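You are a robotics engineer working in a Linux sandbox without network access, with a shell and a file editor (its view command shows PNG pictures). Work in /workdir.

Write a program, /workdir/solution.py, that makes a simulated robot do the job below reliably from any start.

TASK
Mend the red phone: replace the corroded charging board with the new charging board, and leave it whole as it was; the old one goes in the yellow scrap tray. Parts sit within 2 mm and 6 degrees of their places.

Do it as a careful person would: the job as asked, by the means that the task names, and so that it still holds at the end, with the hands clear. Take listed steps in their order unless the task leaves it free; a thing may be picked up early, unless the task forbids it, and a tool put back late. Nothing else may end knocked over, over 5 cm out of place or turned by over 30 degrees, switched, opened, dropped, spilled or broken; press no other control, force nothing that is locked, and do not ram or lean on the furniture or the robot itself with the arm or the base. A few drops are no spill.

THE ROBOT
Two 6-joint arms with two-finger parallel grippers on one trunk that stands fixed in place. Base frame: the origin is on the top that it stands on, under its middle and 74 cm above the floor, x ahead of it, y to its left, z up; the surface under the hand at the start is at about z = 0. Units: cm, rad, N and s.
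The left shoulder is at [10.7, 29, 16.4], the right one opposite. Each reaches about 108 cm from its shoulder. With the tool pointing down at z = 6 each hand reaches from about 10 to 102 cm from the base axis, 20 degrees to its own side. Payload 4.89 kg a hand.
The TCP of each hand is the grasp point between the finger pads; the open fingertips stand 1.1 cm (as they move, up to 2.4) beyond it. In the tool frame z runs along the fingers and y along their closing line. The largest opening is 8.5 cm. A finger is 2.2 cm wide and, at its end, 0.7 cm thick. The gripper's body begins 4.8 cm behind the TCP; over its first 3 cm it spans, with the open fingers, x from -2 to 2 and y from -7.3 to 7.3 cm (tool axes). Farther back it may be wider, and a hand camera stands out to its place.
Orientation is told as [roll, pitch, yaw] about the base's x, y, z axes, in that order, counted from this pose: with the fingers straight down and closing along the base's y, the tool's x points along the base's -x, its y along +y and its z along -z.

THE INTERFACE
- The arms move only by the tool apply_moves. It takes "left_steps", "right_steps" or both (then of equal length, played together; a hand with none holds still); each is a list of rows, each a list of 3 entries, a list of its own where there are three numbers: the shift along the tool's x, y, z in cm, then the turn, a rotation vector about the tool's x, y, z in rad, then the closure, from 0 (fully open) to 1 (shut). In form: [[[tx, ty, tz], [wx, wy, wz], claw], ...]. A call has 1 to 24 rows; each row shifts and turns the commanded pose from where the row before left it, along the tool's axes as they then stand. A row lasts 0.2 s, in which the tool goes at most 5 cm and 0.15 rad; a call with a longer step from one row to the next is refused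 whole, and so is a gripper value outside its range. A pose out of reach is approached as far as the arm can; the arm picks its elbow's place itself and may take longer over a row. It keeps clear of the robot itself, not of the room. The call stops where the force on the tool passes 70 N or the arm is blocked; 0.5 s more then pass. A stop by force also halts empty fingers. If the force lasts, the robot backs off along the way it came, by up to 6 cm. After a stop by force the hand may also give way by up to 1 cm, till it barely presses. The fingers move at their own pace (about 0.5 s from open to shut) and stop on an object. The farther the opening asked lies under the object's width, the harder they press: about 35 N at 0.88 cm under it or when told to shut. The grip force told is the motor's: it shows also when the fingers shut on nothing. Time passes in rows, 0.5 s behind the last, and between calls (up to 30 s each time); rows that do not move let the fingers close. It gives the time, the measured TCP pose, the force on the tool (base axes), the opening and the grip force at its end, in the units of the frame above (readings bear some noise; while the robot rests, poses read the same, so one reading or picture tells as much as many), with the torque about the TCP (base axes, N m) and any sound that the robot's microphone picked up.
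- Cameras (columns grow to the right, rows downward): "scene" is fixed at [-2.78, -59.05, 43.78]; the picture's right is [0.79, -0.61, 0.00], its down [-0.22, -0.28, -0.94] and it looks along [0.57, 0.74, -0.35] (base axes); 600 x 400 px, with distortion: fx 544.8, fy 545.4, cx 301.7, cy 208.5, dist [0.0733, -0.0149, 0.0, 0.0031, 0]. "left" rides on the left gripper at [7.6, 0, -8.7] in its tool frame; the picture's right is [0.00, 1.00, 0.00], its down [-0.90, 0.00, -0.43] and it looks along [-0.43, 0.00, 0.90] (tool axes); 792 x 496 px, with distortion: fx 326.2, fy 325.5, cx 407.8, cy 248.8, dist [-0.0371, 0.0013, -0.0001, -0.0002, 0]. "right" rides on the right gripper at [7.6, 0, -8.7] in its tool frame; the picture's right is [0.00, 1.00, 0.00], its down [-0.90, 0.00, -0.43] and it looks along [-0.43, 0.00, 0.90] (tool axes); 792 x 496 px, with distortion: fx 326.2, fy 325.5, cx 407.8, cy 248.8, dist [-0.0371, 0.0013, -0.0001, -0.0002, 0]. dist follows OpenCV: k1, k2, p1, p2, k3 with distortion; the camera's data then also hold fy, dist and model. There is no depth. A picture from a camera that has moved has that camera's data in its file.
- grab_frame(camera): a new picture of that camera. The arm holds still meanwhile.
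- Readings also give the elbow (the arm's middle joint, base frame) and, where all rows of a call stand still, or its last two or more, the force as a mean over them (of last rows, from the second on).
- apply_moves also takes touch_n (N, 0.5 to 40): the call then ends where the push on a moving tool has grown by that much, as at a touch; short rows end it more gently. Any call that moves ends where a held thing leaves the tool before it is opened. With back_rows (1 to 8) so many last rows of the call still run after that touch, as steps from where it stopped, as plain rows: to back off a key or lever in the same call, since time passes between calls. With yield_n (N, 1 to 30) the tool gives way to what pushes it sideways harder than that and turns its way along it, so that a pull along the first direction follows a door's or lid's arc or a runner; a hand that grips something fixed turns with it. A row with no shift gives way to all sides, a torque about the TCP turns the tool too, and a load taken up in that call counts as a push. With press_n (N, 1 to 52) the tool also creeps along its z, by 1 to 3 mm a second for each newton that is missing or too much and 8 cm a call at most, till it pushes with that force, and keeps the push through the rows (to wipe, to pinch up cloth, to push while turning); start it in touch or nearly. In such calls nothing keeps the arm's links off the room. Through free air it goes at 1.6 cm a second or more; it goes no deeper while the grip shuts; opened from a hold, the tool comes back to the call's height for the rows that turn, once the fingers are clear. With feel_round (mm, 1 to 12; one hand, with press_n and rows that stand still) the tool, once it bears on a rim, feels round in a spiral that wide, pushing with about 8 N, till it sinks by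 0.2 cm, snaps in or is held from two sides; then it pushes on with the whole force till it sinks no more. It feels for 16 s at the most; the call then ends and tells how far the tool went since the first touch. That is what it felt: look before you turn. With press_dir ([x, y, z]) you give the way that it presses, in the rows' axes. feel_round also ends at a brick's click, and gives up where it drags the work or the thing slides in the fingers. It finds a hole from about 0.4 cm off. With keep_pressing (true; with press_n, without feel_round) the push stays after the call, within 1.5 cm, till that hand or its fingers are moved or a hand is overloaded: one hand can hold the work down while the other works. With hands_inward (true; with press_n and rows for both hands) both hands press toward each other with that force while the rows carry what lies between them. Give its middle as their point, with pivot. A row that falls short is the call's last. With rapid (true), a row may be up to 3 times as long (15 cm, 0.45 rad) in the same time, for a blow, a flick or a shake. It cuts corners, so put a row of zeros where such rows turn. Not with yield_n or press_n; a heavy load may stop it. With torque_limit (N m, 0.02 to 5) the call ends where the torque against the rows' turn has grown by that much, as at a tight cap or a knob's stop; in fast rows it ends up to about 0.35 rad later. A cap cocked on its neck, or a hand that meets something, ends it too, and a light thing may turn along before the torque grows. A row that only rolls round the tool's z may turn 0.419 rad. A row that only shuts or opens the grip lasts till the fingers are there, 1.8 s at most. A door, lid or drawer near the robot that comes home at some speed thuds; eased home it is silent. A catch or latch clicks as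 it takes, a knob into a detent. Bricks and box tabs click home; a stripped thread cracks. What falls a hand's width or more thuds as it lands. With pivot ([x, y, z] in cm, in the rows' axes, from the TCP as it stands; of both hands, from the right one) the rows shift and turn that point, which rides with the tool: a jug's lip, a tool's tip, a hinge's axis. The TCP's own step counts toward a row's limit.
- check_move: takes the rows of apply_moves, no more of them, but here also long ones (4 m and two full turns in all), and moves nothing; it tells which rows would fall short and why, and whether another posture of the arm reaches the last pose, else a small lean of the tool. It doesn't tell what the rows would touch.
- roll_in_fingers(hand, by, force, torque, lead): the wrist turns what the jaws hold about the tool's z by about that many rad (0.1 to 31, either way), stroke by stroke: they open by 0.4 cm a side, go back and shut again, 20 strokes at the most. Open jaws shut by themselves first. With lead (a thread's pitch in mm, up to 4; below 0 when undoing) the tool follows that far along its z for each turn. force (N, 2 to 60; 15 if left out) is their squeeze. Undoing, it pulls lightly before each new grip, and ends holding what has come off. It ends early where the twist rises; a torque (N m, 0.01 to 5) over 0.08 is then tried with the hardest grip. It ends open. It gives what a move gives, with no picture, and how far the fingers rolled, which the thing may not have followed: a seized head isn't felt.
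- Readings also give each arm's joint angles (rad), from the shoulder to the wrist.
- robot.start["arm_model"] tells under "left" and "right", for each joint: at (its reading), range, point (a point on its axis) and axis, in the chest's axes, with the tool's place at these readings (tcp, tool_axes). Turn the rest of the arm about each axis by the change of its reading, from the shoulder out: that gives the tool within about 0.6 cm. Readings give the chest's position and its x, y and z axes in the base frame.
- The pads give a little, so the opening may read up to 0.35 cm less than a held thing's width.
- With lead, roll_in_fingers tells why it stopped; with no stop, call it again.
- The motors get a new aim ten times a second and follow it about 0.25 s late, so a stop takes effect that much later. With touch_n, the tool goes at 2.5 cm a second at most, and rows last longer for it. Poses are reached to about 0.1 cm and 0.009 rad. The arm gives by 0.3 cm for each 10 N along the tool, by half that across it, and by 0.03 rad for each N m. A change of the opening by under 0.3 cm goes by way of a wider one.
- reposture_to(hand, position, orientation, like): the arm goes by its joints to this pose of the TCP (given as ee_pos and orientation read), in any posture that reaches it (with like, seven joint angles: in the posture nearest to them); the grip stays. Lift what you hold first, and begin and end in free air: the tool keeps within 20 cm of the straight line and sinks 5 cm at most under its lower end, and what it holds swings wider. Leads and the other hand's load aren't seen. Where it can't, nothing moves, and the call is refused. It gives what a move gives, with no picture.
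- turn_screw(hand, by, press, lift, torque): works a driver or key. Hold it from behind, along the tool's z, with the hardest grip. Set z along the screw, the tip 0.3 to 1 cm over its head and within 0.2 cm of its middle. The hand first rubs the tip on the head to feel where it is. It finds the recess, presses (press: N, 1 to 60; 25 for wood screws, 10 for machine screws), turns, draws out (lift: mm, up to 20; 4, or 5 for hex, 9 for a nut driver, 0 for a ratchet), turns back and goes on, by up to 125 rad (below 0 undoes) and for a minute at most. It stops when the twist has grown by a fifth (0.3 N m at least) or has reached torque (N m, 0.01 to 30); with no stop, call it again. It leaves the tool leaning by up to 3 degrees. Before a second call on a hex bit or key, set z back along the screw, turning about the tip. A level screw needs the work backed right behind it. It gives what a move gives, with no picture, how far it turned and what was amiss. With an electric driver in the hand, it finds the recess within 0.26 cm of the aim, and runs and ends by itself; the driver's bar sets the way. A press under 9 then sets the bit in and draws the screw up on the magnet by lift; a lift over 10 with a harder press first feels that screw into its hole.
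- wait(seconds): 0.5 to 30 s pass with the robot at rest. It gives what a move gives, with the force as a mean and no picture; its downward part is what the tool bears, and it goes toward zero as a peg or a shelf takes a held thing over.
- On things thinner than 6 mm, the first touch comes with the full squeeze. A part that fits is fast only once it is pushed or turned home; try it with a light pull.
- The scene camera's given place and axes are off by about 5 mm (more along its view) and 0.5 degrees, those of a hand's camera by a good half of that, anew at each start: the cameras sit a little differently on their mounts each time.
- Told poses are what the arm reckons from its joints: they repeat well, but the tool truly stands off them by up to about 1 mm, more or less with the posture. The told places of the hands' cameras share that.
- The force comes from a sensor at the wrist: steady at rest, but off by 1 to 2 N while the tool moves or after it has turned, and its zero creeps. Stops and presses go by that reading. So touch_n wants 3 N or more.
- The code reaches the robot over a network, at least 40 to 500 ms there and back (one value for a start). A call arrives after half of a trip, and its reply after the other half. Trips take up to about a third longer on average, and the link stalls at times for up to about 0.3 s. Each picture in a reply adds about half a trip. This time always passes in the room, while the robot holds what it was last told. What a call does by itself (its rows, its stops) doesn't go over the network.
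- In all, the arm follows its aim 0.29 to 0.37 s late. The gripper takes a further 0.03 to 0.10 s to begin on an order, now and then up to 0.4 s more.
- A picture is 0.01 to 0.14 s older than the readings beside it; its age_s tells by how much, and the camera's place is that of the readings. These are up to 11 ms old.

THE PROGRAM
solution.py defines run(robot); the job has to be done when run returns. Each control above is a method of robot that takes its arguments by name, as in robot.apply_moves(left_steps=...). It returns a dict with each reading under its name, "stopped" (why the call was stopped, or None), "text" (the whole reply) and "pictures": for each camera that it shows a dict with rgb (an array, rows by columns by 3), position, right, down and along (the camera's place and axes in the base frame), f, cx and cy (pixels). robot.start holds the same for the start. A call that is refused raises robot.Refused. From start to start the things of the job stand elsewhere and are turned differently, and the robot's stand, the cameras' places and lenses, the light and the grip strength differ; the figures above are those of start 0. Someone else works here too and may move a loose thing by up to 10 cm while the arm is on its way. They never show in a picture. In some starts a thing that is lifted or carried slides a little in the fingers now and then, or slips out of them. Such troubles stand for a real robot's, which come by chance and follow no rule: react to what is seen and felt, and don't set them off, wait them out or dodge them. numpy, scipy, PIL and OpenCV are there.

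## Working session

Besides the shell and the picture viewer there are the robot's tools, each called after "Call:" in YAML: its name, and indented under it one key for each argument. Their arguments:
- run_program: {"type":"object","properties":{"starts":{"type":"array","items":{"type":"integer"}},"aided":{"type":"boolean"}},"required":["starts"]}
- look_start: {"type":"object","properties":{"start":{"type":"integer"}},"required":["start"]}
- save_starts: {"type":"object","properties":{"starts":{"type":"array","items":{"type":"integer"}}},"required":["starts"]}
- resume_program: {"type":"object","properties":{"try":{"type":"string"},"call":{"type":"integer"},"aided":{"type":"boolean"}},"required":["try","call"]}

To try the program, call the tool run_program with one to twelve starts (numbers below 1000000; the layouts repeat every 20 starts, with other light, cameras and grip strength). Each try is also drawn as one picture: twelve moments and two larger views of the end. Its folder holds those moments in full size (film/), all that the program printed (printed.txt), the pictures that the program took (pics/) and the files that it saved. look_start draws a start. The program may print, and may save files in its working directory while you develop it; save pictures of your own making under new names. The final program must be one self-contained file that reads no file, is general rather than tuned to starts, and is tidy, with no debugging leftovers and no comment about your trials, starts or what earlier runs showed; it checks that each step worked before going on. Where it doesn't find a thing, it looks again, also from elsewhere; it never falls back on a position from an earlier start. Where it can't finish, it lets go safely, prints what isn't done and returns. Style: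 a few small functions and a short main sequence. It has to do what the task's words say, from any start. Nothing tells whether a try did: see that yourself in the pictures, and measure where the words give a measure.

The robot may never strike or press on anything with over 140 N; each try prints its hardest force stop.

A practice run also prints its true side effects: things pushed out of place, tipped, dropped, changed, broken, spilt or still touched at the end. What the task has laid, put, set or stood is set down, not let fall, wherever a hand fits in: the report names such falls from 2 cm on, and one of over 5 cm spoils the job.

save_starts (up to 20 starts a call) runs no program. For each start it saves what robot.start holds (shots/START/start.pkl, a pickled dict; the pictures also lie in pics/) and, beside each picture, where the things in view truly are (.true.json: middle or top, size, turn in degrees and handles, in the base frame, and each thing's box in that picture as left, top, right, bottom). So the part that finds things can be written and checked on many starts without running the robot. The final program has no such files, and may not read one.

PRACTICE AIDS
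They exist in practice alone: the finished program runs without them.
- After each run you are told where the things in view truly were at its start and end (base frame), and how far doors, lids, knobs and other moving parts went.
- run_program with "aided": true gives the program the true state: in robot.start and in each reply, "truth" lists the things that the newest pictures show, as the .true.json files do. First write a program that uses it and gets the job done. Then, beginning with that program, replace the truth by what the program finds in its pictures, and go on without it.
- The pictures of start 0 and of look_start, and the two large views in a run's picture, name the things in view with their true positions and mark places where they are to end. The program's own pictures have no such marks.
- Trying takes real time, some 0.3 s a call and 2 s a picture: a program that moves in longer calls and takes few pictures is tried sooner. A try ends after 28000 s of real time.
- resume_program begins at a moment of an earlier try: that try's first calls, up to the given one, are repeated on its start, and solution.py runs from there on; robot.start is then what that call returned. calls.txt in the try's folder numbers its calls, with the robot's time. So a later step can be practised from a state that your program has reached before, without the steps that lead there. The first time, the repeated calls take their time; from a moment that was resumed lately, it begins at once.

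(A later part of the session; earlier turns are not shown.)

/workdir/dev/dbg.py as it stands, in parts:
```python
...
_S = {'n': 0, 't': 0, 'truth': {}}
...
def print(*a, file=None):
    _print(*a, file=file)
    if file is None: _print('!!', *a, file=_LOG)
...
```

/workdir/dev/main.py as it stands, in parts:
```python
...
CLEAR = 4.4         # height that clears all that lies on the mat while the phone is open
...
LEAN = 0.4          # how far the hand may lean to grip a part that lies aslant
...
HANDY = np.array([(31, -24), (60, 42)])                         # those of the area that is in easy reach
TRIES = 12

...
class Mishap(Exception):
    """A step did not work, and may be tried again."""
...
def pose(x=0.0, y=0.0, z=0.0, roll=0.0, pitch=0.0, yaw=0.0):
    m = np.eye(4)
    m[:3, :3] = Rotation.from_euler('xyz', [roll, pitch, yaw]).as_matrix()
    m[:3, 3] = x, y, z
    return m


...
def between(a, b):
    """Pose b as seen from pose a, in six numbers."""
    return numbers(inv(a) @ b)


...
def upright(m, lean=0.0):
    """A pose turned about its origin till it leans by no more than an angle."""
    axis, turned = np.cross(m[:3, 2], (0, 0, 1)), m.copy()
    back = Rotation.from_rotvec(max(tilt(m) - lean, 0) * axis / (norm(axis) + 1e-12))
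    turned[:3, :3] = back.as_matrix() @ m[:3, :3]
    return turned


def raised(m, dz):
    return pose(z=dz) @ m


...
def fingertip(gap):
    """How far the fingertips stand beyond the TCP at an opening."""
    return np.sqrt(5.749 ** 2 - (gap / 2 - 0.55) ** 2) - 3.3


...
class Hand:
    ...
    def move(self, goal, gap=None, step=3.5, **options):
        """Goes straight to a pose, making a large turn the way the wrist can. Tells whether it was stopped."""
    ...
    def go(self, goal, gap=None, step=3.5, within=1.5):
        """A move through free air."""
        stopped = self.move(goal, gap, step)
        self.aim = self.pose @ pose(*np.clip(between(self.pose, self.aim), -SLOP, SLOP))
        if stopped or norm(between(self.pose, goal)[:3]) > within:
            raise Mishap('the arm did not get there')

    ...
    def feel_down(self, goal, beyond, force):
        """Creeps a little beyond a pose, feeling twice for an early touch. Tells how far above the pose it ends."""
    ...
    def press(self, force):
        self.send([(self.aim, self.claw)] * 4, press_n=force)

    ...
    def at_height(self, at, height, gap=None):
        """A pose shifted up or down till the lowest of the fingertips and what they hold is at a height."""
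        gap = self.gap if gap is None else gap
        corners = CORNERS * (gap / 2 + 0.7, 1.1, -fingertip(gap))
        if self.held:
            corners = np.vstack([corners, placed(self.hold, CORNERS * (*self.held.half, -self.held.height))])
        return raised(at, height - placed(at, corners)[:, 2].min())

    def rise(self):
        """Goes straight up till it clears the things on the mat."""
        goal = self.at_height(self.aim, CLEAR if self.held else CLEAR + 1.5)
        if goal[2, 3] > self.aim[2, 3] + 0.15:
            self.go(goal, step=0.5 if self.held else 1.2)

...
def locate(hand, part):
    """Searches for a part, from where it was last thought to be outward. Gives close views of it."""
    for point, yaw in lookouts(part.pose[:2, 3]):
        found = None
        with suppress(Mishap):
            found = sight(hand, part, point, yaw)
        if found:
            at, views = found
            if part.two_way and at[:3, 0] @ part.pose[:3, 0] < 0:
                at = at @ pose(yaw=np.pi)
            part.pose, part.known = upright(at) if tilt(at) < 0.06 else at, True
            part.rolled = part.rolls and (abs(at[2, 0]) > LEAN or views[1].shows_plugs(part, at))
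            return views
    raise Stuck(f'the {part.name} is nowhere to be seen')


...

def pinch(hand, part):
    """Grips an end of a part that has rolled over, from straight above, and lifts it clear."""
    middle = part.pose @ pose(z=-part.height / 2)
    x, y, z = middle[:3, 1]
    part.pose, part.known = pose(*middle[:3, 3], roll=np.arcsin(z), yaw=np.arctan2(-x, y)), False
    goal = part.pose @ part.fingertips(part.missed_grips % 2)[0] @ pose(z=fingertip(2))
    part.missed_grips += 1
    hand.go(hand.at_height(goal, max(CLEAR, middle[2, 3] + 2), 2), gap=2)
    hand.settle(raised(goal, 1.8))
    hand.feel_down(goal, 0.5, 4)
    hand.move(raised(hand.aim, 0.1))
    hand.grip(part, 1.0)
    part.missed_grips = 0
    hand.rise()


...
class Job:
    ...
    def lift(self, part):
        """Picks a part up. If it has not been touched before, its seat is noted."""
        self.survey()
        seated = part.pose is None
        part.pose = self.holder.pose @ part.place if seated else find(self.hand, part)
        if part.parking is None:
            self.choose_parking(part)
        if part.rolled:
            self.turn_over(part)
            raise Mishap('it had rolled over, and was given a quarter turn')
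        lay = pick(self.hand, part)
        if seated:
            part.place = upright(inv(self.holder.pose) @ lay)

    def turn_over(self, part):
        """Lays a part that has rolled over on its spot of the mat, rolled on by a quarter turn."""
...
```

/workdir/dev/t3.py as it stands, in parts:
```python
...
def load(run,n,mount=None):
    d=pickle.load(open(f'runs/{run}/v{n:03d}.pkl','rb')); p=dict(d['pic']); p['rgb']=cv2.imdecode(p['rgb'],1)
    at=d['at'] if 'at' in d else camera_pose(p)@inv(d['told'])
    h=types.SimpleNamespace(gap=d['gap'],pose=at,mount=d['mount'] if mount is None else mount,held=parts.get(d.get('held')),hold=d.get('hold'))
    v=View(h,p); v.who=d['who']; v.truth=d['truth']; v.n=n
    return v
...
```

```bash
cd /workdir; awk '/== take_out flex/,0' runs/027_start14/log.txt | grep "FIT.*flex\|!!\|FEEL\|==" | cut -c1-220 | head -90
```

```text
== take_out flex strip t=163.8
 FIT v30 flex strip take_out/pick/confirm [33.767 13.84   3.603  0.     0.    -0.002] [0.92] hand [ 0.012 -4.763 -3.617  0.002] TRUE [33.8, 13.8, 3.3] -90.0 0 0.1s
   FEEL from [ 0.034  0.01   0.704 -0.002  0.002  0.   ] to [0.044 0.    0.064]
 FIT v31 flex strip take_out/pick/confirm [33.758 13.816  3.635  0.001  0.    -0.002] [0.95] hand [ 0.061 -4.92  -2.165  0.003] TRUE [33.8, 13.8, 3.3] -90.0 0 0.1s
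!! DROP flex strip 0.81 [40.747  5.493  5.201 -0.     0.    -0.001]
!! flex strip: dropped on purpose
 FIT v32 flex strip take_out/locate/sight [38.706  8.06   2.714 -0.008  0.027 -0.001] [0.91] hand [ -1.801   4.47  -17.304  -0.013] TRUE [38.7, 8.1, 2.4] -90.0 0 0.3s
 FIT v34 flex strip take_out/locate/sight [38.688  8.09   2.66   0.004  0.002 -0.004] [0.91, 0.94] hand [ 0.206 -4.808 -9.586 -0.001] TRUE [38.7, 8.1, 2.4] -90.0 0 1.0s
 FIT v37 flex strip take_out/pick/confirm [38.694  8.081  2.689  0.     0.    -0.004] [0.93] hand [ 0.071 -4.817 -4.401 -0.002] TRUE [38.7, 8.1, 2.4] -90.0 0 0.1s
   FEEL from [0.016 0.    0.657 0.002 0.002 0.004] to [0.026 0.    0.517]
!! flex strip: the fingers came down on something
 FIT v38 flex strip take_out/locate/sight [38.706  8.155  2.298  0.048 -0.005 -0.003] [0.84] hand [  0.223   2.132 -17.699   0.05 ] TRUE [38.7, 8.1, 2.4] -90.0 0 0.5s
 FIT v40 flex strip take_out/locate/sight [38.692  8.069  2.663  0.008  0.007 -0.002] [0.9, 0.94] hand [ 0.137 -4.851 -9.607  0.01 ] TRUE [38.7, 8.1, 2.4] -90.0 0 1.0s
 FIT v43 flex strip take_out/pick/confirm [38.7    8.061  2.682 -0.    -0.    -0.002] [0.91] hand [ 0.015  4.89  -4.458  0.002] TRUE [38.7, 8.1, 2.4] -90.0 0 0.1s
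   FEEL from [-0.023  0.008  0.753 -0.002 -0.005 -0.003] to [-0.013  0.008 -0.137]
 FIT v44 flex strip take_out/pick/confirm [38.711  8.013  2.734 -0.001 -0.    -0.001] [0.86] hand [ 0.008  4.827 -1.997  0.001] TRUE [38.7, 8.1, 2.4] -90.0 0 0.1s
   FEEL from [-0.019 -0.006  0.501  0.001 -0.006 -0.009] to [-0.031 -0.015 -0.049]
 FIT v45 flex strip take_out/park/set_down/confirm [42.432  3.541  1.522 -0.    -0.    -0.014] [0.94] hand [-0.031  4.882 -6.808 -0.   ] TRUE [42.4, 3.5, 1.2] -91.0 0 0.1s
== put_in flex strip t=263.1
 FIT v48 flex strip put_in/pick/confirm [42.419  3.56   1.505 -0.     0.    -0.013] [0.94] hand [-0.032 -4.819 -5.575  0.002] TRUE [42.4, 3.5, 1.2] -91.0 0 0.1s
   FEEL from [ 0.006  0.01   0.703 -0.002  0.002  0.001] to [ 0.026  0.05  -0.227]
 FIT v49 flex strip put_in/pick/confirm [42.403  3.549  1.528  0.     0.    -0.014] [0.96] hand [-0.051 -4.888 -1.962  0.002] TRUE [42.4, 3.5, 1.2] -91.0 0 0.1s
!! DROP flex strip 0.47 [38.379  8.344  5.207  0.001 -0.001 -0.009]
!! flex strip: dropped on purpose
 FIT v52 flex strip put_in/locate/sight [40.323  6.121  1.481  0.019 -0.023 -0.009] [0.91] hand [  2.072  -0.213 -18.549   0.021] TRUE [40.3, 6.2, 1.2] -90.0 0 0.5s
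 FIT v54 flex strip put_in/locate/sight [40.31   6.18   1.435  0.007  0.005 -0.009] [0.93, 0.94] hand [  0.156  -4.659 -10.775   0.009] TRUE [40.3, 6.2, 1.2] -90.0 0 1.0s
 FIT v55 flex strip put_in/pick/confirm [40.345  6.214  1.493  0.     0.    -0.007] [0.95] hand [ 0.038 -4.846 -5.617  0.   ] TRUE [40.3, 6.2, 1.2] -90.0 0 0.1s
   FEEL from [-0.03  -0.014  0.904 -0.     0.005  0.002] to [ 0.03  -0.013  0.914]
!! flex strip: the fingers came down on something
 FIT v58 flex strip put_in/locate/sight [40.33   6.229  1.371  0.023 -0.01  -0.01 ] [0.96] hand [  0.086   1.95  -18.639   0.023] TRUE [40.3, 6.2, 1.2] -90.0 0 0.5s
 FIT v60 flex strip put_in/locate/sight [40.314  6.197  1.473  0.01  -0.006 -0.011] [0.9, 0.91] hand [  0.119  -4.812 -10.707   0.01 ] TRUE [40.3, 6.2, 1.2] -90.0 0 1.1s
 FIT v61 flex strip put_in/pick/confirm [40.365  6.184  1.502  0.     0.    -0.008] [0.93] hand [-0.007  4.743 -5.657 -0.002] TRUE [40.3, 6.2, 1.2] -90.0 0 0.1s
   FEEL from [ 0.006 -0.014  0.736 -0.    -0.002 -0.005] to [ 0.065  0.057 -0.154]
 FIT v62 flex strip put_in/pick/confirm [40.35   6.194  1.518 -0.     0.    -0.01 ] [0.91] hand [-0.122  4.789 -2.051 -0.002] TRUE [40.3, 6.2, 1.2] -90.0 0 0.1s
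 FIT v63 flex strip put_in/lower_into/measure_hold NONE TRUE [33.9, 13.8, 4.8] -90.0 1 0.5s
!! flex strip: it lies askew in the fingers
   FEEL from [ 0.089  0.008  0.503 -0.003 -0.007 -0.002] to [ 0.077  0.006 -0.117]
 FIT v64 flex strip park/set_down/confirm [42.566  3.474  1.535 -0.     0.    -0.006] [0.94] hand [-0.076  4.731 -6.808 -0.005] TRUE [42.6, 3.5, 1.2] -90.0 0 0.2s
 FIT v67 flex strip put_in/pick/confirm [42.553  3.541  1.489 -0.     0.    -0.004] [0.93] hand [ 0.011 -4.737 -5.621  0.002] TRUE [42.6, 3.5, 1.2] -90.0 0 0.1s
   FEEL from [ 0.006 -0.022  0.67  -0.002 -0.     0.003] to [ 0.016  0.018 -0.27 ]
 FIT v68 flex strip put_in/pick/confirm [42.532  3.525  1.535 -0.     0.    -0.004] [0.97] hand [-0.043 -4.893 -2.01   0.001] TRUE [42.6, 3.5, 1.2] -90.0 0 0.1s
 FIT v69 flex strip put_in/lower_into/measure_hold NONE TRUE [33.7, 13.8, 4.8] -90.0 0 0.5s
   FEEL from [ 0.032 -0.025  0.548 -0.001  0.002  0.006] to [-0.019 -0.024  0.048]
   FEEL from [-0.022  0.005  0.583 -0.004  0.     0.001] to [-0.022 -0.015 -0.007]
   FEEL from [-0.022  0.065  0.613 -0.     0.     0.   ] to [-0.032  0.085 -0.007]
 FIT v70 flex strip put_in/check_seat/confirm [33.773 13.824  3.561  0.018  0.009  0.002] [0.94] hand [-0.042 -4.774 -4.069  0.016] TRUE [33.8, 13.8, 3.3] -90.0 0 0.1s
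== take_out flex strip t=423.8
 FIT v73 flex strip take_out/pick/confirm [33.759 13.829  3.588  0.     0.     0.003] [0.9] hand [-0.019 -4.759 -3.592 -0.002] TRUE [33.8, 13.8, 3.3] -90.0 0 0.1s
   FEEL from [-0.036 -0.038  0.658 -0.    -0.    -0.005] to [ 0.035 -0.028  0.068]
 FIT v74 flex strip take_out/pick/confirm [33.782 13.816  3.635  0.     0.     0.004] [0.93] hand [-0.023 -4.838 -2.135 -0.002] TRUE [33.8, 13.8, 3.3] -90.0 0 0.1s
!! DROP flex strip 0.89 [41.46   4.655  5.201 -0.     0.    -0.001]
!! flex strip: dropped on purpose
 FIT v75 flex strip take_out/locate/sight [39.02   7.517  3.321 -0.047  0.024 -0.001] [0.94] hand [ -2.256   4.882 -16.643  -0.047] TRUE [39.0, 7.8, 2.4] -90.0 0 0.5s
 FIT v77 flex strip take_out/locate/sight [38.969  7.811  2.656  0.     0.008 -0.004] [0.94, 0.94] hand [ 0.122 -4.409 -9.604  0.   ] TRUE [39.0, 7.8, 2.4] -90.0 0 1.0s
 FIT v80 flex strip take_out/pick/confirm [38.947  7.826  2.677  0.    -0.    -0.002] [0.93] hand [-0.001 -4.844 -4.433  0.   ] TRUE [39.0, 7.8, 2.4] -90.0 0 0.1s
   FEEL from [-0.028  0.034  0.719 -0.     0.002 -0.003] to [0.002 0.054 0.509]
!! flex strip: the fingers came down on something
 FIT v81 flex strip take_out/locate/sight [38.962  7.811  2.646 -0.004 -0.007 -0.003] [0.93] hand [  0.303   2.085 -17.32   -0.002] TRUE [39.0, 7.8, 2.4] -90.0 0 0.6s
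 FIT v83 flex strip take_out/locate/sight [38.968  7.844  2.629  0.009 -0.006 -0.002] [0.89, 0.92] hand [ 0.192 -4.716 -9.621  0.009] TRUE [39.0, 7.8, 2.4] -90.0 0 0.7s
 FIT v86 flex strip take_out/pick/confirm [38.985  7.782  2.683 -0.001  0.    -0.001] [0.91] hand [ 0.02   4.812 -4.387 -0.001] TRUE [39.0, 7.8, 2.4] -90.0 0 0.3s
   FEEL from [-0.049 -0.014  0.681  0.001  0.002 -0.004] to [-0.069 -0.004 -0.249]
 FIT v87 flex strip take_out/pick/confirm [38.988  7.749  2.761 -0.001 -0.    -0.003] [0.91] hand [ 0.039  4.809 -1.969 -0.001] TRUE [39.0, 7.8, 2.4] -90.0 0 0.1s
   FEEL from [-0.008  0.011  0.478 -0.001 -0.    -0.003] to [ 0.003  0.031 -0.022]
 FIT v88 flex strip take_out/park/set_down/confirm [42.391  3.604  1.472 -0.001  0.    -0.006] [0.94] hand [ 0.041  4.925 -6.898 -0.   ] TRUE [42.4, 3.6, 1.2] -90.0 0 0.1s
== put_in flex strip t=521.8
 FIT v91 flex strip put_in/pick/confirm [42.373  3.613  1.51  -0.     0.    -0.009] [0.91] hand [ 0.002 -4.894 -5.615 -0.003] TRUE [42.4, 3.6, 1.2] -90.0 0 0.1s
   FEEL from [-0.056  0.036  0.729  0.004 -0.    -0.   ] to [-0.046  0.036 -0.171]
 FIT v92 flex strip put_in/pick/confirm [42.381  3.613  1.512 -0.     0.    -0.008] [0.96] hand [ 0.044 -4.915 -2.018 -0.004] TRUE [42.4, 3.6, 1.2] -90.0 0 0.1s
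!! DROP flex strip 0.63 [36.991 10.001  5.209 -0.002  0.    -0.001]
!! flex strip: dropped on purpose
 FIT v95 flex strip put_in/locate/sight [39.292  7.354  2.903 -0.03  -0.009 -0.014] [0.95] hand [  2.438  -0.647 -17.112  -0.03 ] TRUE [39.3, 7.4, 2.4] -90.0 0 0.5s
 FIT v97 flex strip put_in/locate/sight [39.319  7.407  2.672  0.005 -0.01  -0.011] [0.89, 0.94] hand [ 0.179 -4.683 -9.618  0.005] TRUE [39.3, 7.4, 2.4] -90.0 0 1.0s
 FIT v98 flex strip put_in/pick/confirm [39.297  7.403  2.689  0.     0.    -0.011] [0.92] hand [-0.019 -4.877 -4.451  0.   ] TRUE [39.3, 7.4, 2.4] -90.0 0 0.1s
   FEEL from [ 0.002  0.027  0.748 -0.    -0.002  0.002] to [ 0.022  0.017 -0.072]
 FIT v99 flex strip put_in/pick/confirm [39.299  7.386  2.72   0.    -0.    -0.011] [0.95] hand [-0.012 -4.895 -2.01   0.   ] TRUE [39.3, 7.4, 2.4] -90.0 0 0.1s
 FIT v100 flex strip put_in/lower_into/measure_hold NONE TRUE [33.8, 13.8, 4.8] -90.0 0 0.5s
   FEEL from [0.028 0.02  0.62  0.    0.    0.004] to [0.017 0.02  0.06 ]
   FEEL from [-0.005 -0.005  0.632 -0.    -0.002  0.005] to [-0.005  0.005 -0.008]
   FEEL from [-0.061  0.025  0.582 -0.    -0.002 -0.004] to [-0.071  0.025 -0.008]
 FIT v101 flex strip put_in/check_seat/confirm [33.802 13.815  3.495  0.037  0.001  0.003] [0.92] hand [ 0.035 -4.835 -4.185  0.037] TRUE [33.8, 13.8, 3.3] -90.0 0 0.1s
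== take_out flex strip t=611.4
 FIT v104 flex strip take_out/pick/confirm [33.771 13.815  3.661 -0.     0.     0.004] [0.94] hand [ 0.03  -4.808 -3.528  0.002] TRUE [33.8, 13.8, 3.3] -90.0 0 0.1s
   FEEL from [ 0.019 -0.025  0.707 -0.002  0.003 -0.006] to [ 0.029 -0.035 -0.003]
 FIT v105 flex strip take_out/pick/confirm [33.767 13.839  3.648  0.     0.     0.005] [0.93] hand [-0.019 -4.796 -2.162  0.002] TRUE [33.8, 13.8, 3.3] -90.0 0 0.1s
!! DROP flex strip 0.43 [37.512  9.37   5.207  0.001 -0.001  0.001]
!! flex strip: dropped on purpose
 FIT v106 flex strip take_out/locate/sight [35.831 11.661  4.442  0.052 -0.033  3.111] [0.96] hand [ -1.467   4.271 -15.57    0.054] TRUE [35.8, 11.8, 3.8] -92.0 2 0.4s
 FIT v108 flex strip take_out/locate/sight [35.814 11.828  4.088 -0.031  0.009 -0.033] [0.93, 0.92] hand [ 0.127 -4.612 -8.177 -0.032] TRUE [35.8, 11.8, 3.8] -92.0 2 0.9s
 FIT v111 flex strip take_out/pick/confirm [35.785 11.831  4.048 -0.     0.    -0.033] [0.91] hand [ 0.018 -4.916 -3.663 -0.004] TRUE [35.8, 11.8, 3.8] -92.0 2 0.1s
   FEEL from [-0.006  0.011  0.731  0.002  0.002  0.001] to [ 0.013  0.062 -0.159]
```

```bash
cd /workdir; python3 - <<'EOF'
s=open('dev/main.py').read()
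def rep(a,b,n=1):
    global s
    assert s.count(a)==n,(a,s.count(a))
    s=s.replace(a,b)
rep('''def pinch(hand, part):''','''def draw_clear(hand, part, holder):
    """Sets the shut fingertips on a part, which levels it, and draws it a little away from the holder."""
    top, part.known = upright(part.pose) @ pose(0, part.grips[part.missed_grips % 2][0], fingertip(0)), False
    outward = np.r_[between(holder.pose, top)[:2] / holder.half ** 2, 0] @ holder.pose[:3, :3].T
    outward /= norm(outward)
    goal = pose(*0.3 * outward) @ top
    hand.go(hand.at_height(goal, max(CLEAR, part.pose[2, 3] + 1.2), 0), gap=0)
    hand.go(raised(goal, 1.2), step=1)
    hand.feel_down(goal, 0.8, 4)
    hand.press(3)
    hand.move(pose(*2 * outward) @ hand.aim, step=0.2, press_n=3)
    hand.rise()


def pinch(hand, part):''')
rep('''abs(at[2, 0]) > LEAN or views''','''abs(at[2, 0]) > 0.57 or views''')
rep('''        if part.rolled:
            self.turn_over(part)
''','''        if part.missed_grips % 3 == 2 or part.rolls and not part.rolled and abs(part.pose[2, 0]) > 0.3:
            draw_clear(self.hand, part, self.holder)
            part.missed_grips += part.missed_grips % 3 == 2
            raise Mishap('the fingers could not get at it, so it was drawn clear')
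        if part.rolled:
            self.turn_over(part)
''')
rep('TRIES = 12','TRIES = 16')
open('dev/main.py','w').write(s)
EOF
cat > dev/flexturn.py <<'EOF'

# ================= practice only: the parked strip is given a quarter turn, so that it has to be turned on
def _spoil(self, part):
    if not _S.get('spoiled'):
        _S['spoiled'] = True
        self.turn_over(part)
Job.spoil = _spoil
def _steps(self):
    f = self.stack[4]
    return [(self.find_phone, self.stack[0])] + [(self.take_out, p) for p in self.stack] + [(self.spoil, f), (self.put_in, f)]
Job.steps = _steps
EOF
cat dev/main.py dev/dbg.py dev/flexturn.py > solution.py; python3 -c "import ast;ast.parse(open('solution.py').read())"
```

```text
(no output)
```

Call:
run_program:
  starts: [7]
  aided: true

```text
start 7: the program ran to its end; ended at 766 s after 456 calls; force stops 7, the hardest at 70 N; side effects: none; picture: runs/028_start7/film.png
truly, at the start (base frame, cm): new charging board middle [27.8, -4.5, 1.7], turned -90.0 degrees; red back shell middle [38.8, 18.5, 3.9], turned -90.0 degrees; fix scrap top [43.8, -11.5, 1.2], turned -90.0 degrees; yellow scrap tray middle [43.8, -11.5, 1.9], turned -90.0 degrees; phone repair leaflet middle [64.6, 23.0, 13.3], turned -90.0 degrees; clamped phone middle [38.8, 18.5, 2.3], turned -90.0 degrees; green repair board middle [36.8, 18.5, 0.8], turned -90.0 degrees
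truly, at the end (base frame, cm): new charging board middle [27.8, -4.5, 1.7], turned -90.0 degrees; brown flex strip middle [40.9, -0.1, 1.2], turned -177.0 degrees; black speaker module middle [47.7, 33.2, 1.1], turned -90.0 degrees; silver connector cover middle [38.8, 5.1, 1.1], turned -90.0 degrees; grey charging coil middle [49.4, 18.8, 1.3], turned -90.0 degrees; red back shell middle [38.8, 40.5, 2.3], turned -90.0 degrees; corroded charging board middle [38.8, 24.6, 3.0], turned -90.0 degrees; fix scrap top [43.9, -11.9, 1.2], turned -90.0 degrees; yellow scrap tray middle [43.9, -11.9, 1.9], turned -90.0 degrees; clamped phone middle [38.8, 18.5, 2.3], turned -90.0 degrees; green repair board middle [36.8, 18.5, 0.8], turned -90.0 degrees; phone repair leaflet middle [64.9, 23.6, 13.3], turned -91.0 degrees
flex strip: the arm did not get there
flex strip: the arm did not get there
flex strip: the flex strip is not where it was expected
flex strip: the arm did not get there
flex strip: the flex strip is not where it was expected
flex strip: the arm did not get there
flex strip: the flex strip is not where it was expected
flex strip: the arm did not get there
flex strip: the flex strip is not where it was expected
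flex strip: the arm did not get there
flex strip: the flex strip is not where it was expected
flex strip: the arm did not get there
flex strip: the flex strip is not where it was expected
flex strip: the arm did not get there
flex strip: the flex strip is not where it was expected
flex strip: the arm did not get there
Stopped: the flex strip gave trouble 16 times. Not done:
  put in (flex strip)
END t 766.0
```

```bash
cd /workdir; awk '/== spoil flex/,0' runs/028_start7/log.txt | grep -v "survey" | cut -c1-260 | sed -n 1,50p
```

```text
(no output)
```

View /workdir/runs/028_start7/film.png

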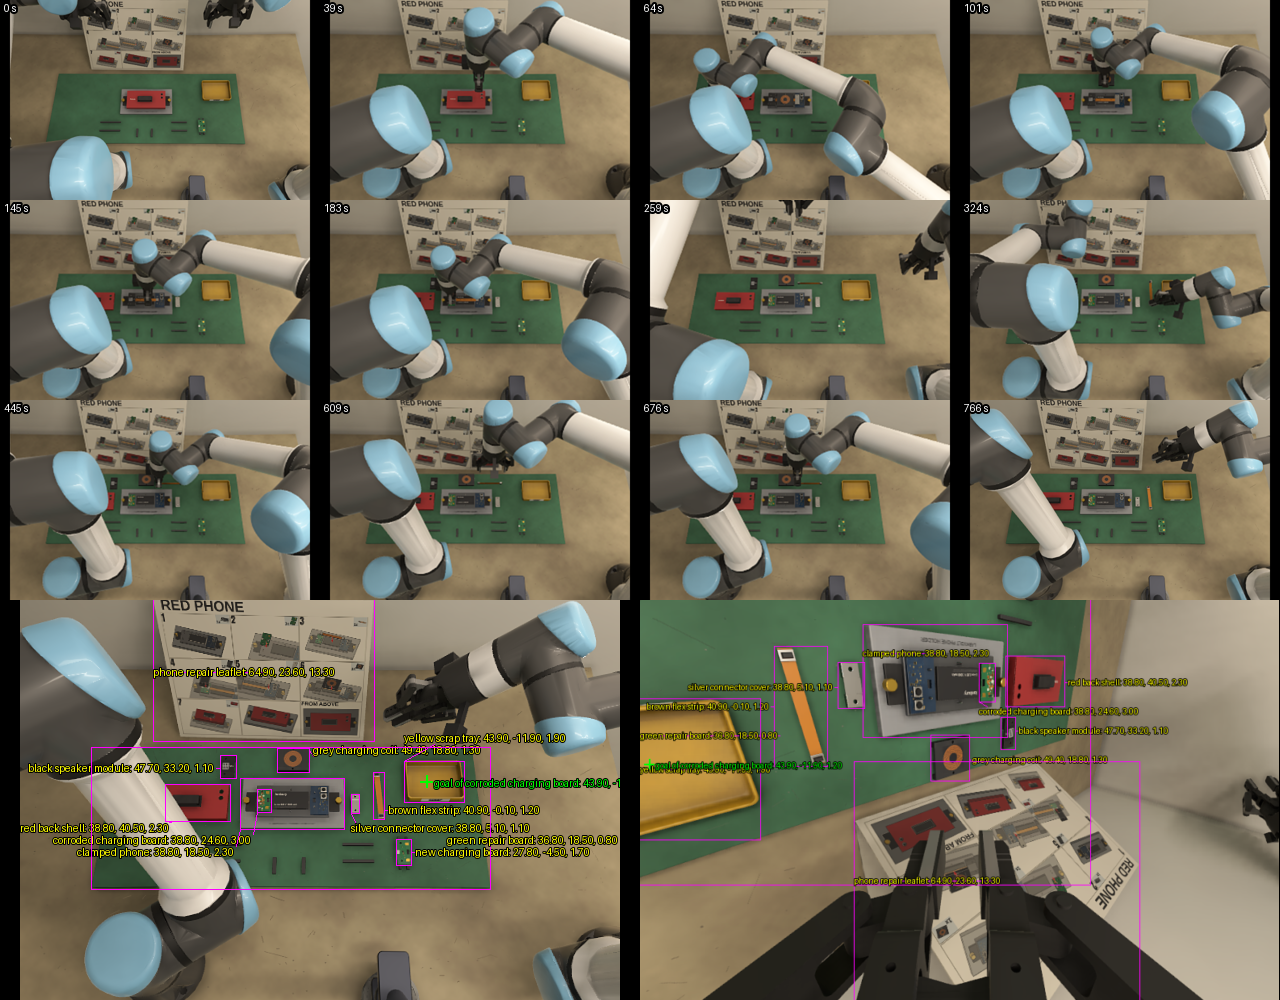

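```bash
cd /workdir; awk '/== _spoil flex/,0' runs/028_start7/log.txt | grep -v "survey" | cut -c1-250 | sed -n 1,62p; grep -n "force on the tool\|blocked" runs/028_start7/log.txt | cut -c1-250 | head; tail -30 runs/028_start7/calls.txt | cut -c1-200 | head -5
```

```text
== _spoil flex strip t=208.8
  #142 212.0 turn_over/pinch/go n=1 [47.52, 13.42, 6.83] [0.0, -0.002, 1.576] F [0.1, 0.2, -0.1] gap 2.02 0.1  
  #143 213.5 turn_over/pinch/settle/go n=2 [47.52, 13.42, 4.82] [0.0, -0.002, 1.576] F [0.1, -0.1, 0.1] gap 2.02 0.0  
  #144 217.8 turn_over/pinch/feel_down n=21 [47.54, 13.43, 3.21] [0.0, -0.002, 1.576] F [-0.2, -0.1, 0.8] gap 2.02 0.0  stopped in row 17 (right hand): TOUCH
   FEEL from [-0.03   0.013  1.757  0.002  0.     0.003] to [-0.01   0.022  0.147]
  #145 218.9 turn_over/pinch n=1 [47.52, 13.46, 3.31] [0.0, -0.002, 1.576] F [-0.2, 0.0, 0.3] gap 2.02 0.1  
  #146 220.6 turn_over/pinch/grip/fingers n=3 [47.52, 13.46, 3.31] [0.0, -0.002, 1.576] F [-0.4, -0.2, 0.4] gap 1.3 29.8  
  #147 223.5 turn_over/pinch/rise/go n=9 [47.51, 13.45, 7.44] [0.0, -0.002, 1.576] F [-0.6, 0.0, -0.1] gap 1.3 30.0  
  #148 227.2 turn_over/hand_over/go n=14 [45.69, -1.52, 8.04] [0.787, -0.005, -0.002] F [-3.4, 4.1, -2.7] gap 1.3 30.3  
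  #149 231.9 turn_over/hand_over/go n=18 [35.99, 5.83, 12.12] [-0.778, 0.002, 0.002] F [-4.1, 2.9, -3.1] gap 3.56 0.0  
  #150 233.8 turn_over/hand_over/settle/go n=5 [36.01, 1.63, 7.78] [-0.777, 0.002, 0.002] F [-4.1, 3.0, -2.9] gap 3.56 0.1  
  #151 235.1 turn_over/hand_over/settle/go n=1 [35.9, 1.53, 7.89] [-0.778, 0.0, 0.002] F [-3.5, 3.5, -2.9] gap 3.56 0.1  
  #152 236.8 turn_over/hand_over/grip/fingers n=3 [35.89, 1.56, 7.96] [-0.777, 0.002, 0.002] F [-4.0, 3.7, -2.9] gap 0.76 33.6  
  #153 238.1 turn_over/hand_over/fingers n=1 [45.69, -1.53, 8.04] [0.785, -0.002, -0.002] F [-3.8, 4.2, -2.7] gap 2.99 0.0  
  #154 239.6 turn_over/hand_over/go n=2 [45.64, -5.8, 12.26] [0.787, -0.002, -0.002] F [-3.1, 4.4, -2.5] gap 2.99 0.1  
  #155 242.0 turn_over/hand_over/go n=7 [40.77, -25.0, 25.09] [0.002, -0.002, -0.004] F [-2.8, 3.1, -0.2] gap 2.99 0.0  
  #156 245.8 turn_over/carry/go n=14 [47.63, 3.52, 7.04] [0.007, -0.004, 1.576] F [-5.3, -4.2, -2.1] gap 0.76 33.9  
  #157 250.5 turn_over/stand_by/let_go n=24 [47.57, 3.5, 3.64] [0.007, -0.004, 1.574] F [0.5, 0.3, 1.0] gap 0.76 33.7  stopped in row 19 (left hand): TOUCH
  #158 251.8 turn_over/stand_by/let_go/release/fingers n=1 [47.56, 3.5, 3.63] [0.007, -0.004, 1.574] F [0.5, 0.1, 0.2] gap 1.73 0.1  
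  #159 253.6 turn_over/stand_by/let_go/release/rise/go n=4 [47.54, 3.51, 8.39] [0.005, -0.003, 1.574] F [0.2, 0.8, -0.2] gap 1.73 0.0  
  #160 256.2 turn_over/stand_by/let_go n=8 [47.45, 3.61, 42.09] [0.005, -0.003, 1.574] F [1.2, 0.1, 0.2] gap 1.73 0.1  
  #161 259.2 turn_over/stand_by n=24 [48.1, 14.15, 45.27] [0.011, 0.0, 2.747] F [-1.1, -1.2, -0.7] gap 1.73 0.1  
  #162 260.3 turn_over/stand_by n=13 [48.25, 14.15, 45.29] [0.011, 0.0, 2.747] F [-1.5, -1.5, -0.4] gap 1.73 0.1  
== put_in flex strip t=260.3
  #169 270.8 put_in/locate/sight/go n=4 [43.05, 11.41, 15.33] [-0.002, 0.0, 1.567] F [-0.3, 0.3, -0.3] gap 8.53 0.0  
 FIT v35 flex strip put_in/locate/sight [47.844  8.357  1.899  0.007  0.857 -0.004] [0.47] hand [  4.779  -3.008 -13.457   0.01 ] TRUE [47.6, 8.4, 1.5] -90.0 90 0.5s
  #172 275.1 put_in/locate/sight/go n=2 [43.05, 11.32, 15.24] [-0.002, 0.0, 1.567] F [-0.5, 0.2, -0.3] gap 8.53 0.0  
  #175 278.3 put_in/locate/sight/go n=2 [43.05, 11.32, 15.24] [-0.002, 0.002, 1.567] F [-0.2, 0.2, -0.4] gap 8.53 0.0  
 FIT v37 flex strip put_in/locate/sight [48.055  8.371  1.529  0.04   1.046  0.028] [0.65, 0.65] hand [  4.989  -2.902 -13.727   0.045] TRUE [47.6, 8.4, 1.5] -90.0 90 0.7s
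  #178 282.6 put_in/turn_over/pinch/go n=3 [43.05, 11.32, 15.24] [-0.002, 0.002, 1.567] F [-0.4, 0.3, -0.4] gap 2.05 0.1  
!! flex strip: the arm did not get there
  #185 291.6 put_in/locate/sight/go n=4 [43.13, 11.16, 15.55] [-0.004, 0.007, 1.576] F [-0.5, 0.1, -0.3] gap 8.53 0.1  
 FIT v40 flex strip put_in/locate/sight [47.83   8.334  2.06  -0.012  0.849 -0.021] [0.44] hand [  4.641  -2.739 -13.514   0.001] TRUE [47.6, 8.4, 1.5] -90.0 90 0.3s
  #188 295.6 put_in/locate/sight/go n=2 [43.1, 11.09, 15.38] [-0.004, 0.009, 1.576] F [-0.6, 0.1, 0.0] gap 8.53 0.1  
  #191 298.6 put_in/locate/sight/go n=2 [43.1, 11.09, 15.38] [-0.004, 0.009, 1.576] F [-0.7, 0.1, -0.2] gap 8.53 0.0  
 FIT v42 flex strip put_in/locate/sight [48.05   8.352  1.572 -0.004  1.059 -0.015] [0.63, 0.62] hand [  4.88   -2.639 -13.852   0.014] TRUE [47.6, 8.4, 1.5] -90.0 90 0.7s
  #194 303.2 put_in/turn_over/pinch/go n=4 [47.66, 3.39, 7.03] [0.0, 0.005, 1.561] F [-0.2, 0.5, -0.2] gap 2.02 0.1  
  #195 304.6 put_in/turn_over/pinch/settle/go n=2 [47.66, 3.41, 5.23] [0.0, 0.007, 1.56] F [-0.3, -0.1, -0.1] gap 2.02 0.0  
  #196 305.8 put_in/turn_over/pinch/settle/go n=1 [47.65, 3.54, 5.24] [0.0, 0.007, 1.56] F [-0.2, 0.2, 0.1] gap 2.02 0.0  
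  #197 310.8 put_in/turn_over/pinch/feel_down n=21 [47.67, 3.51, 3.23] [0.0, 0.007, 1.56] F [-0.3, 0.0, 0.4] gap 2.02 0.2  stopped in row 20 (right hand): TOUCH
   FEEL from [ 0.005  0.027  1.844 -0.005 -0.     0.001] to [ 0.025  0.001 -0.166]
  #198 311.9 put_in/turn_over/pinch n=1 [47.67, 3.5, 3.34] [0.0, 0.007, 1.56] F [-0.4, -0.2, 0.0] gap 2.02 0.1  
  #199 313.8 put_in/turn_over/pinch/grip/fingers n=3 [47.67, 3.5, 3.33] [0.0, 0.007, 1.56] F [-0.3, -0.2, 0.0] gap 0.76 34.0  
  #200 316.4 put_in/turn_over/pinch/rise/go n=8 [47.66, 3.49, 7.17] [0.0, 0.007, 1.56] F [-0.2, 0.5, -0.6] gap 0.76 34.1  
  #201 320.1 put_in/turn_over/hand_over/go n=14 [35.96, -1.39, 7.73] [0.785, 0.005, 0.003] F [-3.4, 4.1, -2.9] gap 0.72 34.1  
  #202 323.6 put_in/turn_over/hand_over/go n=17 [61.47, 38.22, 15.18] [-0.548, -0.002, 2.747] F [-3.3, -3.2, 0.9] gap 4.03 0.1  stopped in row 14 (left hand): the force on the tool passed its limit at 70 N (the reading
  #203 325.8 put_in/turn_over/stand_by/let_go n=6 [61.35, 38.4, 42.0] [-0.546, -0.002, 2.747] F [-0.4, -1.7, 0.2] gap 3.56 0.1  
  #204 327.3 put_in/turn_over/stand_by n=24 [60.41, 39.15, 43.14] [-0.494, 0.0, 3.053] F [-1.1, -2.4, -0.3] gap 3.56 0.0  
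  #205 328.5 put_in/turn_over/stand_by n=4 [60.42, 39.13, 43.13] [-0.494, 0.0, 3.053] F [-1.1, -2.3, -0.1] gap 3.56 0.0  
!! flex strip: the arm did not get there
  #206 332.2 park/carry/go n=14 [47.48, 3.69, 7.07] [0.002, 0.003, 1.576] F [-0.5, -0.1, 0.0] gap 0.72 33.6  
  #207 334.6 park/set_down n=7 [47.54, 3.68, 3.99] [0.002, 0.003, 1.574] F [-0.3, 0.3, 0.4] gap 0.72 33.7  
  #208 337.3 park/set_down/feel_down n=14 [47.55, 3.68, 3.33] [0.002, 0.003, 1.574] F [-0.4, -0.6, 0.3] gap 0.72 33.2  stopped in row 9 (right hand): TOUCH
   FEEL from [0.001 0.023 0.465 0.002 0.002 0.003] to [ 0.011  0.027 -0.195]
  #209 338.6 park/set_down/release/fingers n=1 [47.55, 3.68, 3.33] [0.003, 0.003, 1.574] F [-0.2, -0.4, -0.3] gap 1.73 0.1  
  #210 340.6 park/set_down/release/rise/go n=5 [47.49, 3.64, 8.34] [0.002, 0.003, 1.574] F [0.1, -0.3, -0.7] gap 1.73 0.1  
 FIT v43 flex strip park/set_down/confirm NONE TRUE [47.5, 8.6, 1.5] -90.0 90 0.1s
!! flex strip: the flex strip is not where it was expected
  #219 351.9 put_in/locate/sight/go n=4 [46.43, 6.6, 19.95] [0.002, 0.0, 1.567] F [0.0, -0.2, -0.3] gap 8.5 0.1  
 FIT v46 flex strip put_in/locate/sight [47.498  8.62   1.497  0.034 -0.897 -0.018] [0.43] hand [  1.071   2.021 -18.429   0.038] TRUE [47.5, 8.6, 1.5] -90.0 90 0.4s
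  #222 356.4 put_in/locate/sight/go n=2 [46.41, 5.34, 12.16] [0.002, 0.002, 1.567] F [-0.2, -0.7, -0.4] gap 8.5 0.1  
  #225 359.6 put_in/locate/sight/go n=2 [46.36, 13.48, 12.21] [0.0, 0.005, 1.567] F [0.2, -0.4, -0.2] gap 8.5 0.1  
180:  #202 323.6 put_in/turn_over/hand_over/go n=17 [61.47, 38.22, 15.18] [-0.548, -0.002, 2.747] F [-3.3, -3.2, 0.9] gap 4.03 0.1  stopped in row 14 (left hand): the force on the tool passed its limit at 70 N (the reading
215:  #244 397.9 put_in/turn_over/hand_over/go n=18 [65.93, 54.8, 37.6] [-0.719, 0.0, 3.047] F [-2.3, -3.8, 0.6] gap 3.56 0.1  stopped in row 7 (left hand): the force on the tool passed its limit at 70 N (the readings
246:  #278 455.3 put_in/turn_over/hand_over/go n=18 [65.1, 56.93, 42.7] [-0.707, 0.038, -3.077] F [-1.4, -2.7, -0.1] gap 3.56 0.1  stopped in row 3 (left hand): the force on the tool passed its limit at 70 N (the readings
276:  #311 513.8 put_in/turn_over/hand_over/go n=18 [64.81, 60.27, 42.24] [-0.729, 0.063, -3.018] F [-1.0, -2.5, 0.4] gap 3.56 0.0  stopped in row 3 (left hand): the force on the tool passed its limit at 70 N (the readings
305:  #343 567.9 put_in/turn_over/hand_over/go n=18 [64.47, 63.31, 42.17] [-0.756, 0.075, -2.96] F [-0.6, -2.4, 0.7] gap 3.56 0.0  stopped in row 3 (left hand): the force on the tool passed its limit at 70 N (the readings
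339:  #384 639.5 put_in/turn_over/hand_over/go n=18 [64.07, 66.71, 42.1] [-0.787, 0.073, -2.906] F [0.9, -1.9, 0.3] gap 3.56 0.0  stopped in row 3 (left hand): the force on the tool passed its limit at 70 N (the readings
369:  #417 697.1 put_in/turn_over/hand_over/go n=18 [62.6, 88.5, 42.08] [-1.073, 0.079, -2.848] F [0.0, -8.6, -2.6] gap 4.36 0.1  stopped in row 9 (left hand): the force on the tool passed its limit at 70 N (the readings
371:  #419 699.9 put_in/turn_over/stand_by n=23 [61.69, 86.08, 43.01] [-1.018, 0.086, -2.669] F [1.4, -3.0, 1.8] gap 3.49 0.1  stopped in row 3 (left hand): the arm was blocked; the commanded pose is now the measured 
399:  #450 753.4 put_in/turn_over/hand_over/go n=24 [61.18, 85.19, 42.55] [-1.013, 0.091, -2.641] F [0.2, -3.0, 1.9] gap 3.49 0.1  stopped in row 2 (left hand): the arm was blocked; the commanded pose is now the measured 
401:  #452 755.7 put_in/turn_over/stand_by n=21 [61.03, 85.11, 42.05] [-1.011, 0.086, -2.635] F [1.3, -2.8, 1.2] gap 3.49 0.0  stopped in row 2 (left hand): the arm was blocked (hand on something outside); the command
427 715.8 s apply_moves
428 717.1 s wait
429 717.4 s grab_frame
430 719.4 s apply_moves
431 720.7 s wait
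```

```bash
cd /workdir; cat > solution.py <<'EOF'
def run(robot):
    s = robot.start
    for k in s:
        if 'joint' in k or 'ee_pos' in k or 'orient' in k or 'elbow' in k: print(k, s[k])
    m = s.get('arm_model')
    if m: print([ (j['range']) for j in m['left']['joints']] if 'joints' in m['left'] else m['left'])
EOF
python3 - <<'EOF'
import pickle,glob
for f in sorted(glob.glob('/workdir/shots/*/start.pkl'))[:20]:
    s=pickle.load(open(f,'rb')); print(f.split('/')[-2], s['left_ee_pos'], s['left_joint angles'], s['right_joint angles'])
print(s['arm_model']['left'])
EOF
```

```text
0 [53.93, 45.26, 34.8] [-0.351, -0.073, 0.0, 1.639, 1.567, 1.571, -0.351] [0.367, 0.213, 0.0, 1.312, 1.524, 1.571, 0.368]
1 [48.6, 27.97, 34.73] [0.014, -0.152, 0.0, 1.709, 1.559, 1.571, 0.014] [0.267, 0.106, 0.0, 1.574, 1.681, 1.571, 0.267]
10 [48.37, 48.34, 28.21] [-0.466, -0.192, 0.0, 1.908, 1.717, 1.573, -0.466] [0.639, 0.038, 0.0, 1.504, 1.545, 1.571, 0.639]
11 [51.07, 23.26, 34.02] [0.115, -0.054, 0.0, 1.641, 1.587, 1.571, 0.115] [0.264, 0.11, 0.0, 1.634, 1.744, 1.571, 0.262]
12 [53.55, 32.17, 33.1] [-0.077, -0.059, 0.0, 1.669, 1.609, 1.571, -0.077] [0.347, 0.19, 0.0, 1.442, 1.632, 1.571, 0.347]
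13 [55.81, 35.62, 33.41] [-0.141, -0.017, 0.0, 1.621, 1.604, 1.571, -0.141] [0.377, 0.225, 0.0, 1.433, 1.66, 1.569, 0.377]
14 [52.27, 32.3, 29.65] [-0.08, -0.084, 0.0, 1.78, 1.696, 1.571, -0.08] [0.347, 0.197, 0.0, 1.506, 1.703, 1.571, 0.347]
15 [66.94, 45.08, 26.3] [-0.272, 0.26, 0.0, 1.487, 1.747, 1.571, -0.272] [0.34, 0.183, 0.0, 1.45, 1.634, 1.571, 0.34]
16 [52.6, 40.36, 28.41] [-0.257, -0.096, 0.0, 1.824, 1.728, 1.571, -0.257] [0.353, 0.208, 0.0, 1.534, 1.744, 1.571, 0.353]
17 [63.97, 33.09, 27.59] [-0.079, 0.199, 0.0, 1.532, 1.733, 1.571, -0.08] [0.358, 0.218, 0.0, 1.552, 1.77, 1.571, 0.358]
18 [55.84, 44.38, 26.35] [-0.319, -0.005, 0.0, 1.791, 1.785, 1.571, -0.321] [0.38, 0.227, 0.0, 1.295, 1.522, 1.571, 0.379]
19 [46.96, 30.68, 32.69] [-0.052, -0.209, 0.0, 1.808, 1.599, 1.571, -0.051] [0.274, 0.127, 0.0, 1.639, 1.766, 1.571, 0.276]
2 [52.93, 45.54, 35.47] [-0.363, -0.096, 0.0, 1.642, 1.548, 1.571, -0.365] [0.396, 0.246, 0.0, 1.274, 1.52, 1.571, 0.396]
3 [53.39, 31.75, 33.8] [-0.066, -0.061, 0.0, 1.653, 1.592, 1.571, -0.066] [0.326, 0.173, 0.0, 1.518, 1.693, 1.569, 0.326]
4 [57.85, 44.26, 26.29] [-0.304, 0.044, 0.0, 1.742, 1.785, 1.571, -0.304] [0.386, 0.234, 0.0, 1.403, 1.639, 1.569, 0.387]
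5 [62.84, 39.79, 28.81] [-0.199, 0.154, 0.0, 1.555, 1.709, 1.571, -0.201] [0.319, 0.159, 0.0, 1.382, 1.541, 1.571, 0.319]
6 [51.71, 30.13, 25.69] [-0.033, -0.068, 0.0, 1.869, 1.801, 1.571, -0.033] [0.347, 0.197, 0.0, 1.511, 1.709, 1.571, 0.346]
7 [50.4, 34.72, 35.61] [-0.14, -0.147, 0.0, 1.682, 1.538, 1.571, -0.138] [0.36, 0.208, 0.0, 1.456, 1.663, 1.569, 0.36]
8 [42.18, 45.78, 32.19] [-0.482, -0.37, 0.0, 1.932, 1.562, 1.571, -0.482] [0.531, 0.164, 0.0, 1.515, 1.677, 1.571, 0.531]
9 [48.85, 27.54, 34.83] [0.024, -0.141, 0.0, 1.698, 1.557, 1.571, 0.024] [0.347, 0.19, 0.0, 1.408, 1.599, 1.571, 0.347]
{'at': [0.02478, -0.14137, 0.0, 1.69768, 1.55666, 1.57062, 0.02409], 'range': [[-2.96706, 2.96706], [-1.65806, 1.95477], [0.0, 0.0], [0.03491, 2.86234], [-1.15192, 4.76475], [-2.96706, 2.96706], [-3.05433, 3.05433]], 'point': [[6.0, 42.0, 0.0], [5.66, 28.2, 0.0], [5.66, 28.2, 0.0], [-0.01, 41.45, 42.08], [39.18, 40.48, 42.65], [38.86, 27.78, 42.65], [48.86, 27.53, 32.65]], 'axis': [[0.0, 0.0, -1.0], [0.0248, 0.9997, 0.0], [0.0, 0.0, 0.0], [0.0248, 0.9997, 0.0], [-0.0248, -0.9997, 0.0], [0.9997, -0.0248, 0.0003], [-0.0003, 0.0002, 1.0]], 'slides': [False, False, False, False, False, False, False], 'tcp': [48.87, 27.53, 18.45], 'tool_axes': [[-1.0, 0.0006, -0.0003], [0.0006, 1.0, -0.0002], [0.0003, -0.0002, -1.0]]}
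```

Call:
resume_program:
  try: "028_start7"
  call: 160

```text
start 7: the program ran to its end; ended at 256 s after 0 calls; force stops 0; side effects: none; picture: runs/029_start7/film.png
truly, at the start (base frame, cm): new charging board middle [27.8, -4.5, 1.7], turned -90.0 degrees; red back shell middle [38.8, 18.5, 3.9], turned -90.0 degrees; fix scrap top [43.8, -11.5, 1.2], turned -90.0 degrees; yellow scrap tray middle [43.8, -11.5, 1.9], turned -90.0 degrees; phone repair leaflet middle [64.6, 23.0, 13.3], turned -90.0 degrees; clamped phone middle [38.8, 18.5, 2.3], turned -90.0 degrees; green repair board middle [36.8, 18.5, 0.8], turned -90.0 degrees
truly, at the end (base frame, cm): new charging board middle [27.8, -4.5, 1.7], turned -90.0 degrees; brown flex strip middle [47.6, 8.4, 1.5], turned -90.0 degrees; black speaker module middle [47.7, 33.2, 1.1], turned -90.0 degrees; silver connector cover middle [38.8, 5.1, 1.1], turned -90.0 degrees; grey charging coil middle [49.4, 18.8, 1.3], turned -90.0 degrees; red back shell middle [38.8, 40.5, 2.3], turned -90.0 degrees; corroded charging board middle [38.8, 24.6, 3.0], turned -90.0 degrees; fix scrap top [43.8, -11.5, 1.2], turned -90.0 degrees; yellow scrap tray middle [43.8, -11.5, 1.9], turned -90.0 degrees; phone repair leaflet middle [64.6, 23.0, 13.3], turned -90.0 degrees; clamped phone middle [38.8, 18.5, 2.3], turned -90.0 degrees
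left_ee_pos [47.47, 3.62, 42.09]
left_orientation [0.005, -0.003, 1.574]
left_joint angles [0.508, 0.157, 0.0, 1.208, 1.36, 1.571, 2.082]
left_elbow [11.49, 38.21, 58.38]
right_ee_pos [40.77, -24.95, 25.03]
right_orientation [-0.001, -0.002, -0.004]
right_joint angles [0.103, -0.288, 0.0, 2.063, 1.777, 1.573, 0.106]
right_elbow [-6.09, -42.6, 57.1]
left joints allow a turn about the tool's z of [5.061, -0.873]
{'at': [-0.13963, -0.14731, 0.0, 1.6832, 1.53676, 1.57062, -0.13875], 'range': [[-2.96706, 2.96706], [-1.65806, 1.95477], [0.0, 0.0], [0.03491, 2.86234], [-1.15192, 4.76475], [-2.96706, 2.96706], [-3.05433, 3.05433]], 'point': [[6.0, 42.0, 0.0], [7.92, 28.33, 0.0], [7.92, 28.33, 0.0], [-0.08, 40.44, 42.04], [38.71, 45.89, 43.41], [40.48, 33.31, 43.41], [50.39, 34.71, 33.42]], 'axis': [[0.0, 0.0, -1.0], [-0.1392, 0.9903, 0.0], [0.0, 0.0, 0.0], [-0.1392, 0.9903, 0.0], [0.1392, -0.9903, 0.0], [0.9903, 0.1392, 0.001], [-0.001, 0.0001, 1.0]], 'slides': [False, False, False, False, False, False, False], 'tcp': [50.41, 34.7, 19.22], 'tool_axes': [[-1.0, -0.0009, -0.001], [-0.0009, 1.0, -0.0001], [0.001, -0.0001, -1.0]]}
```

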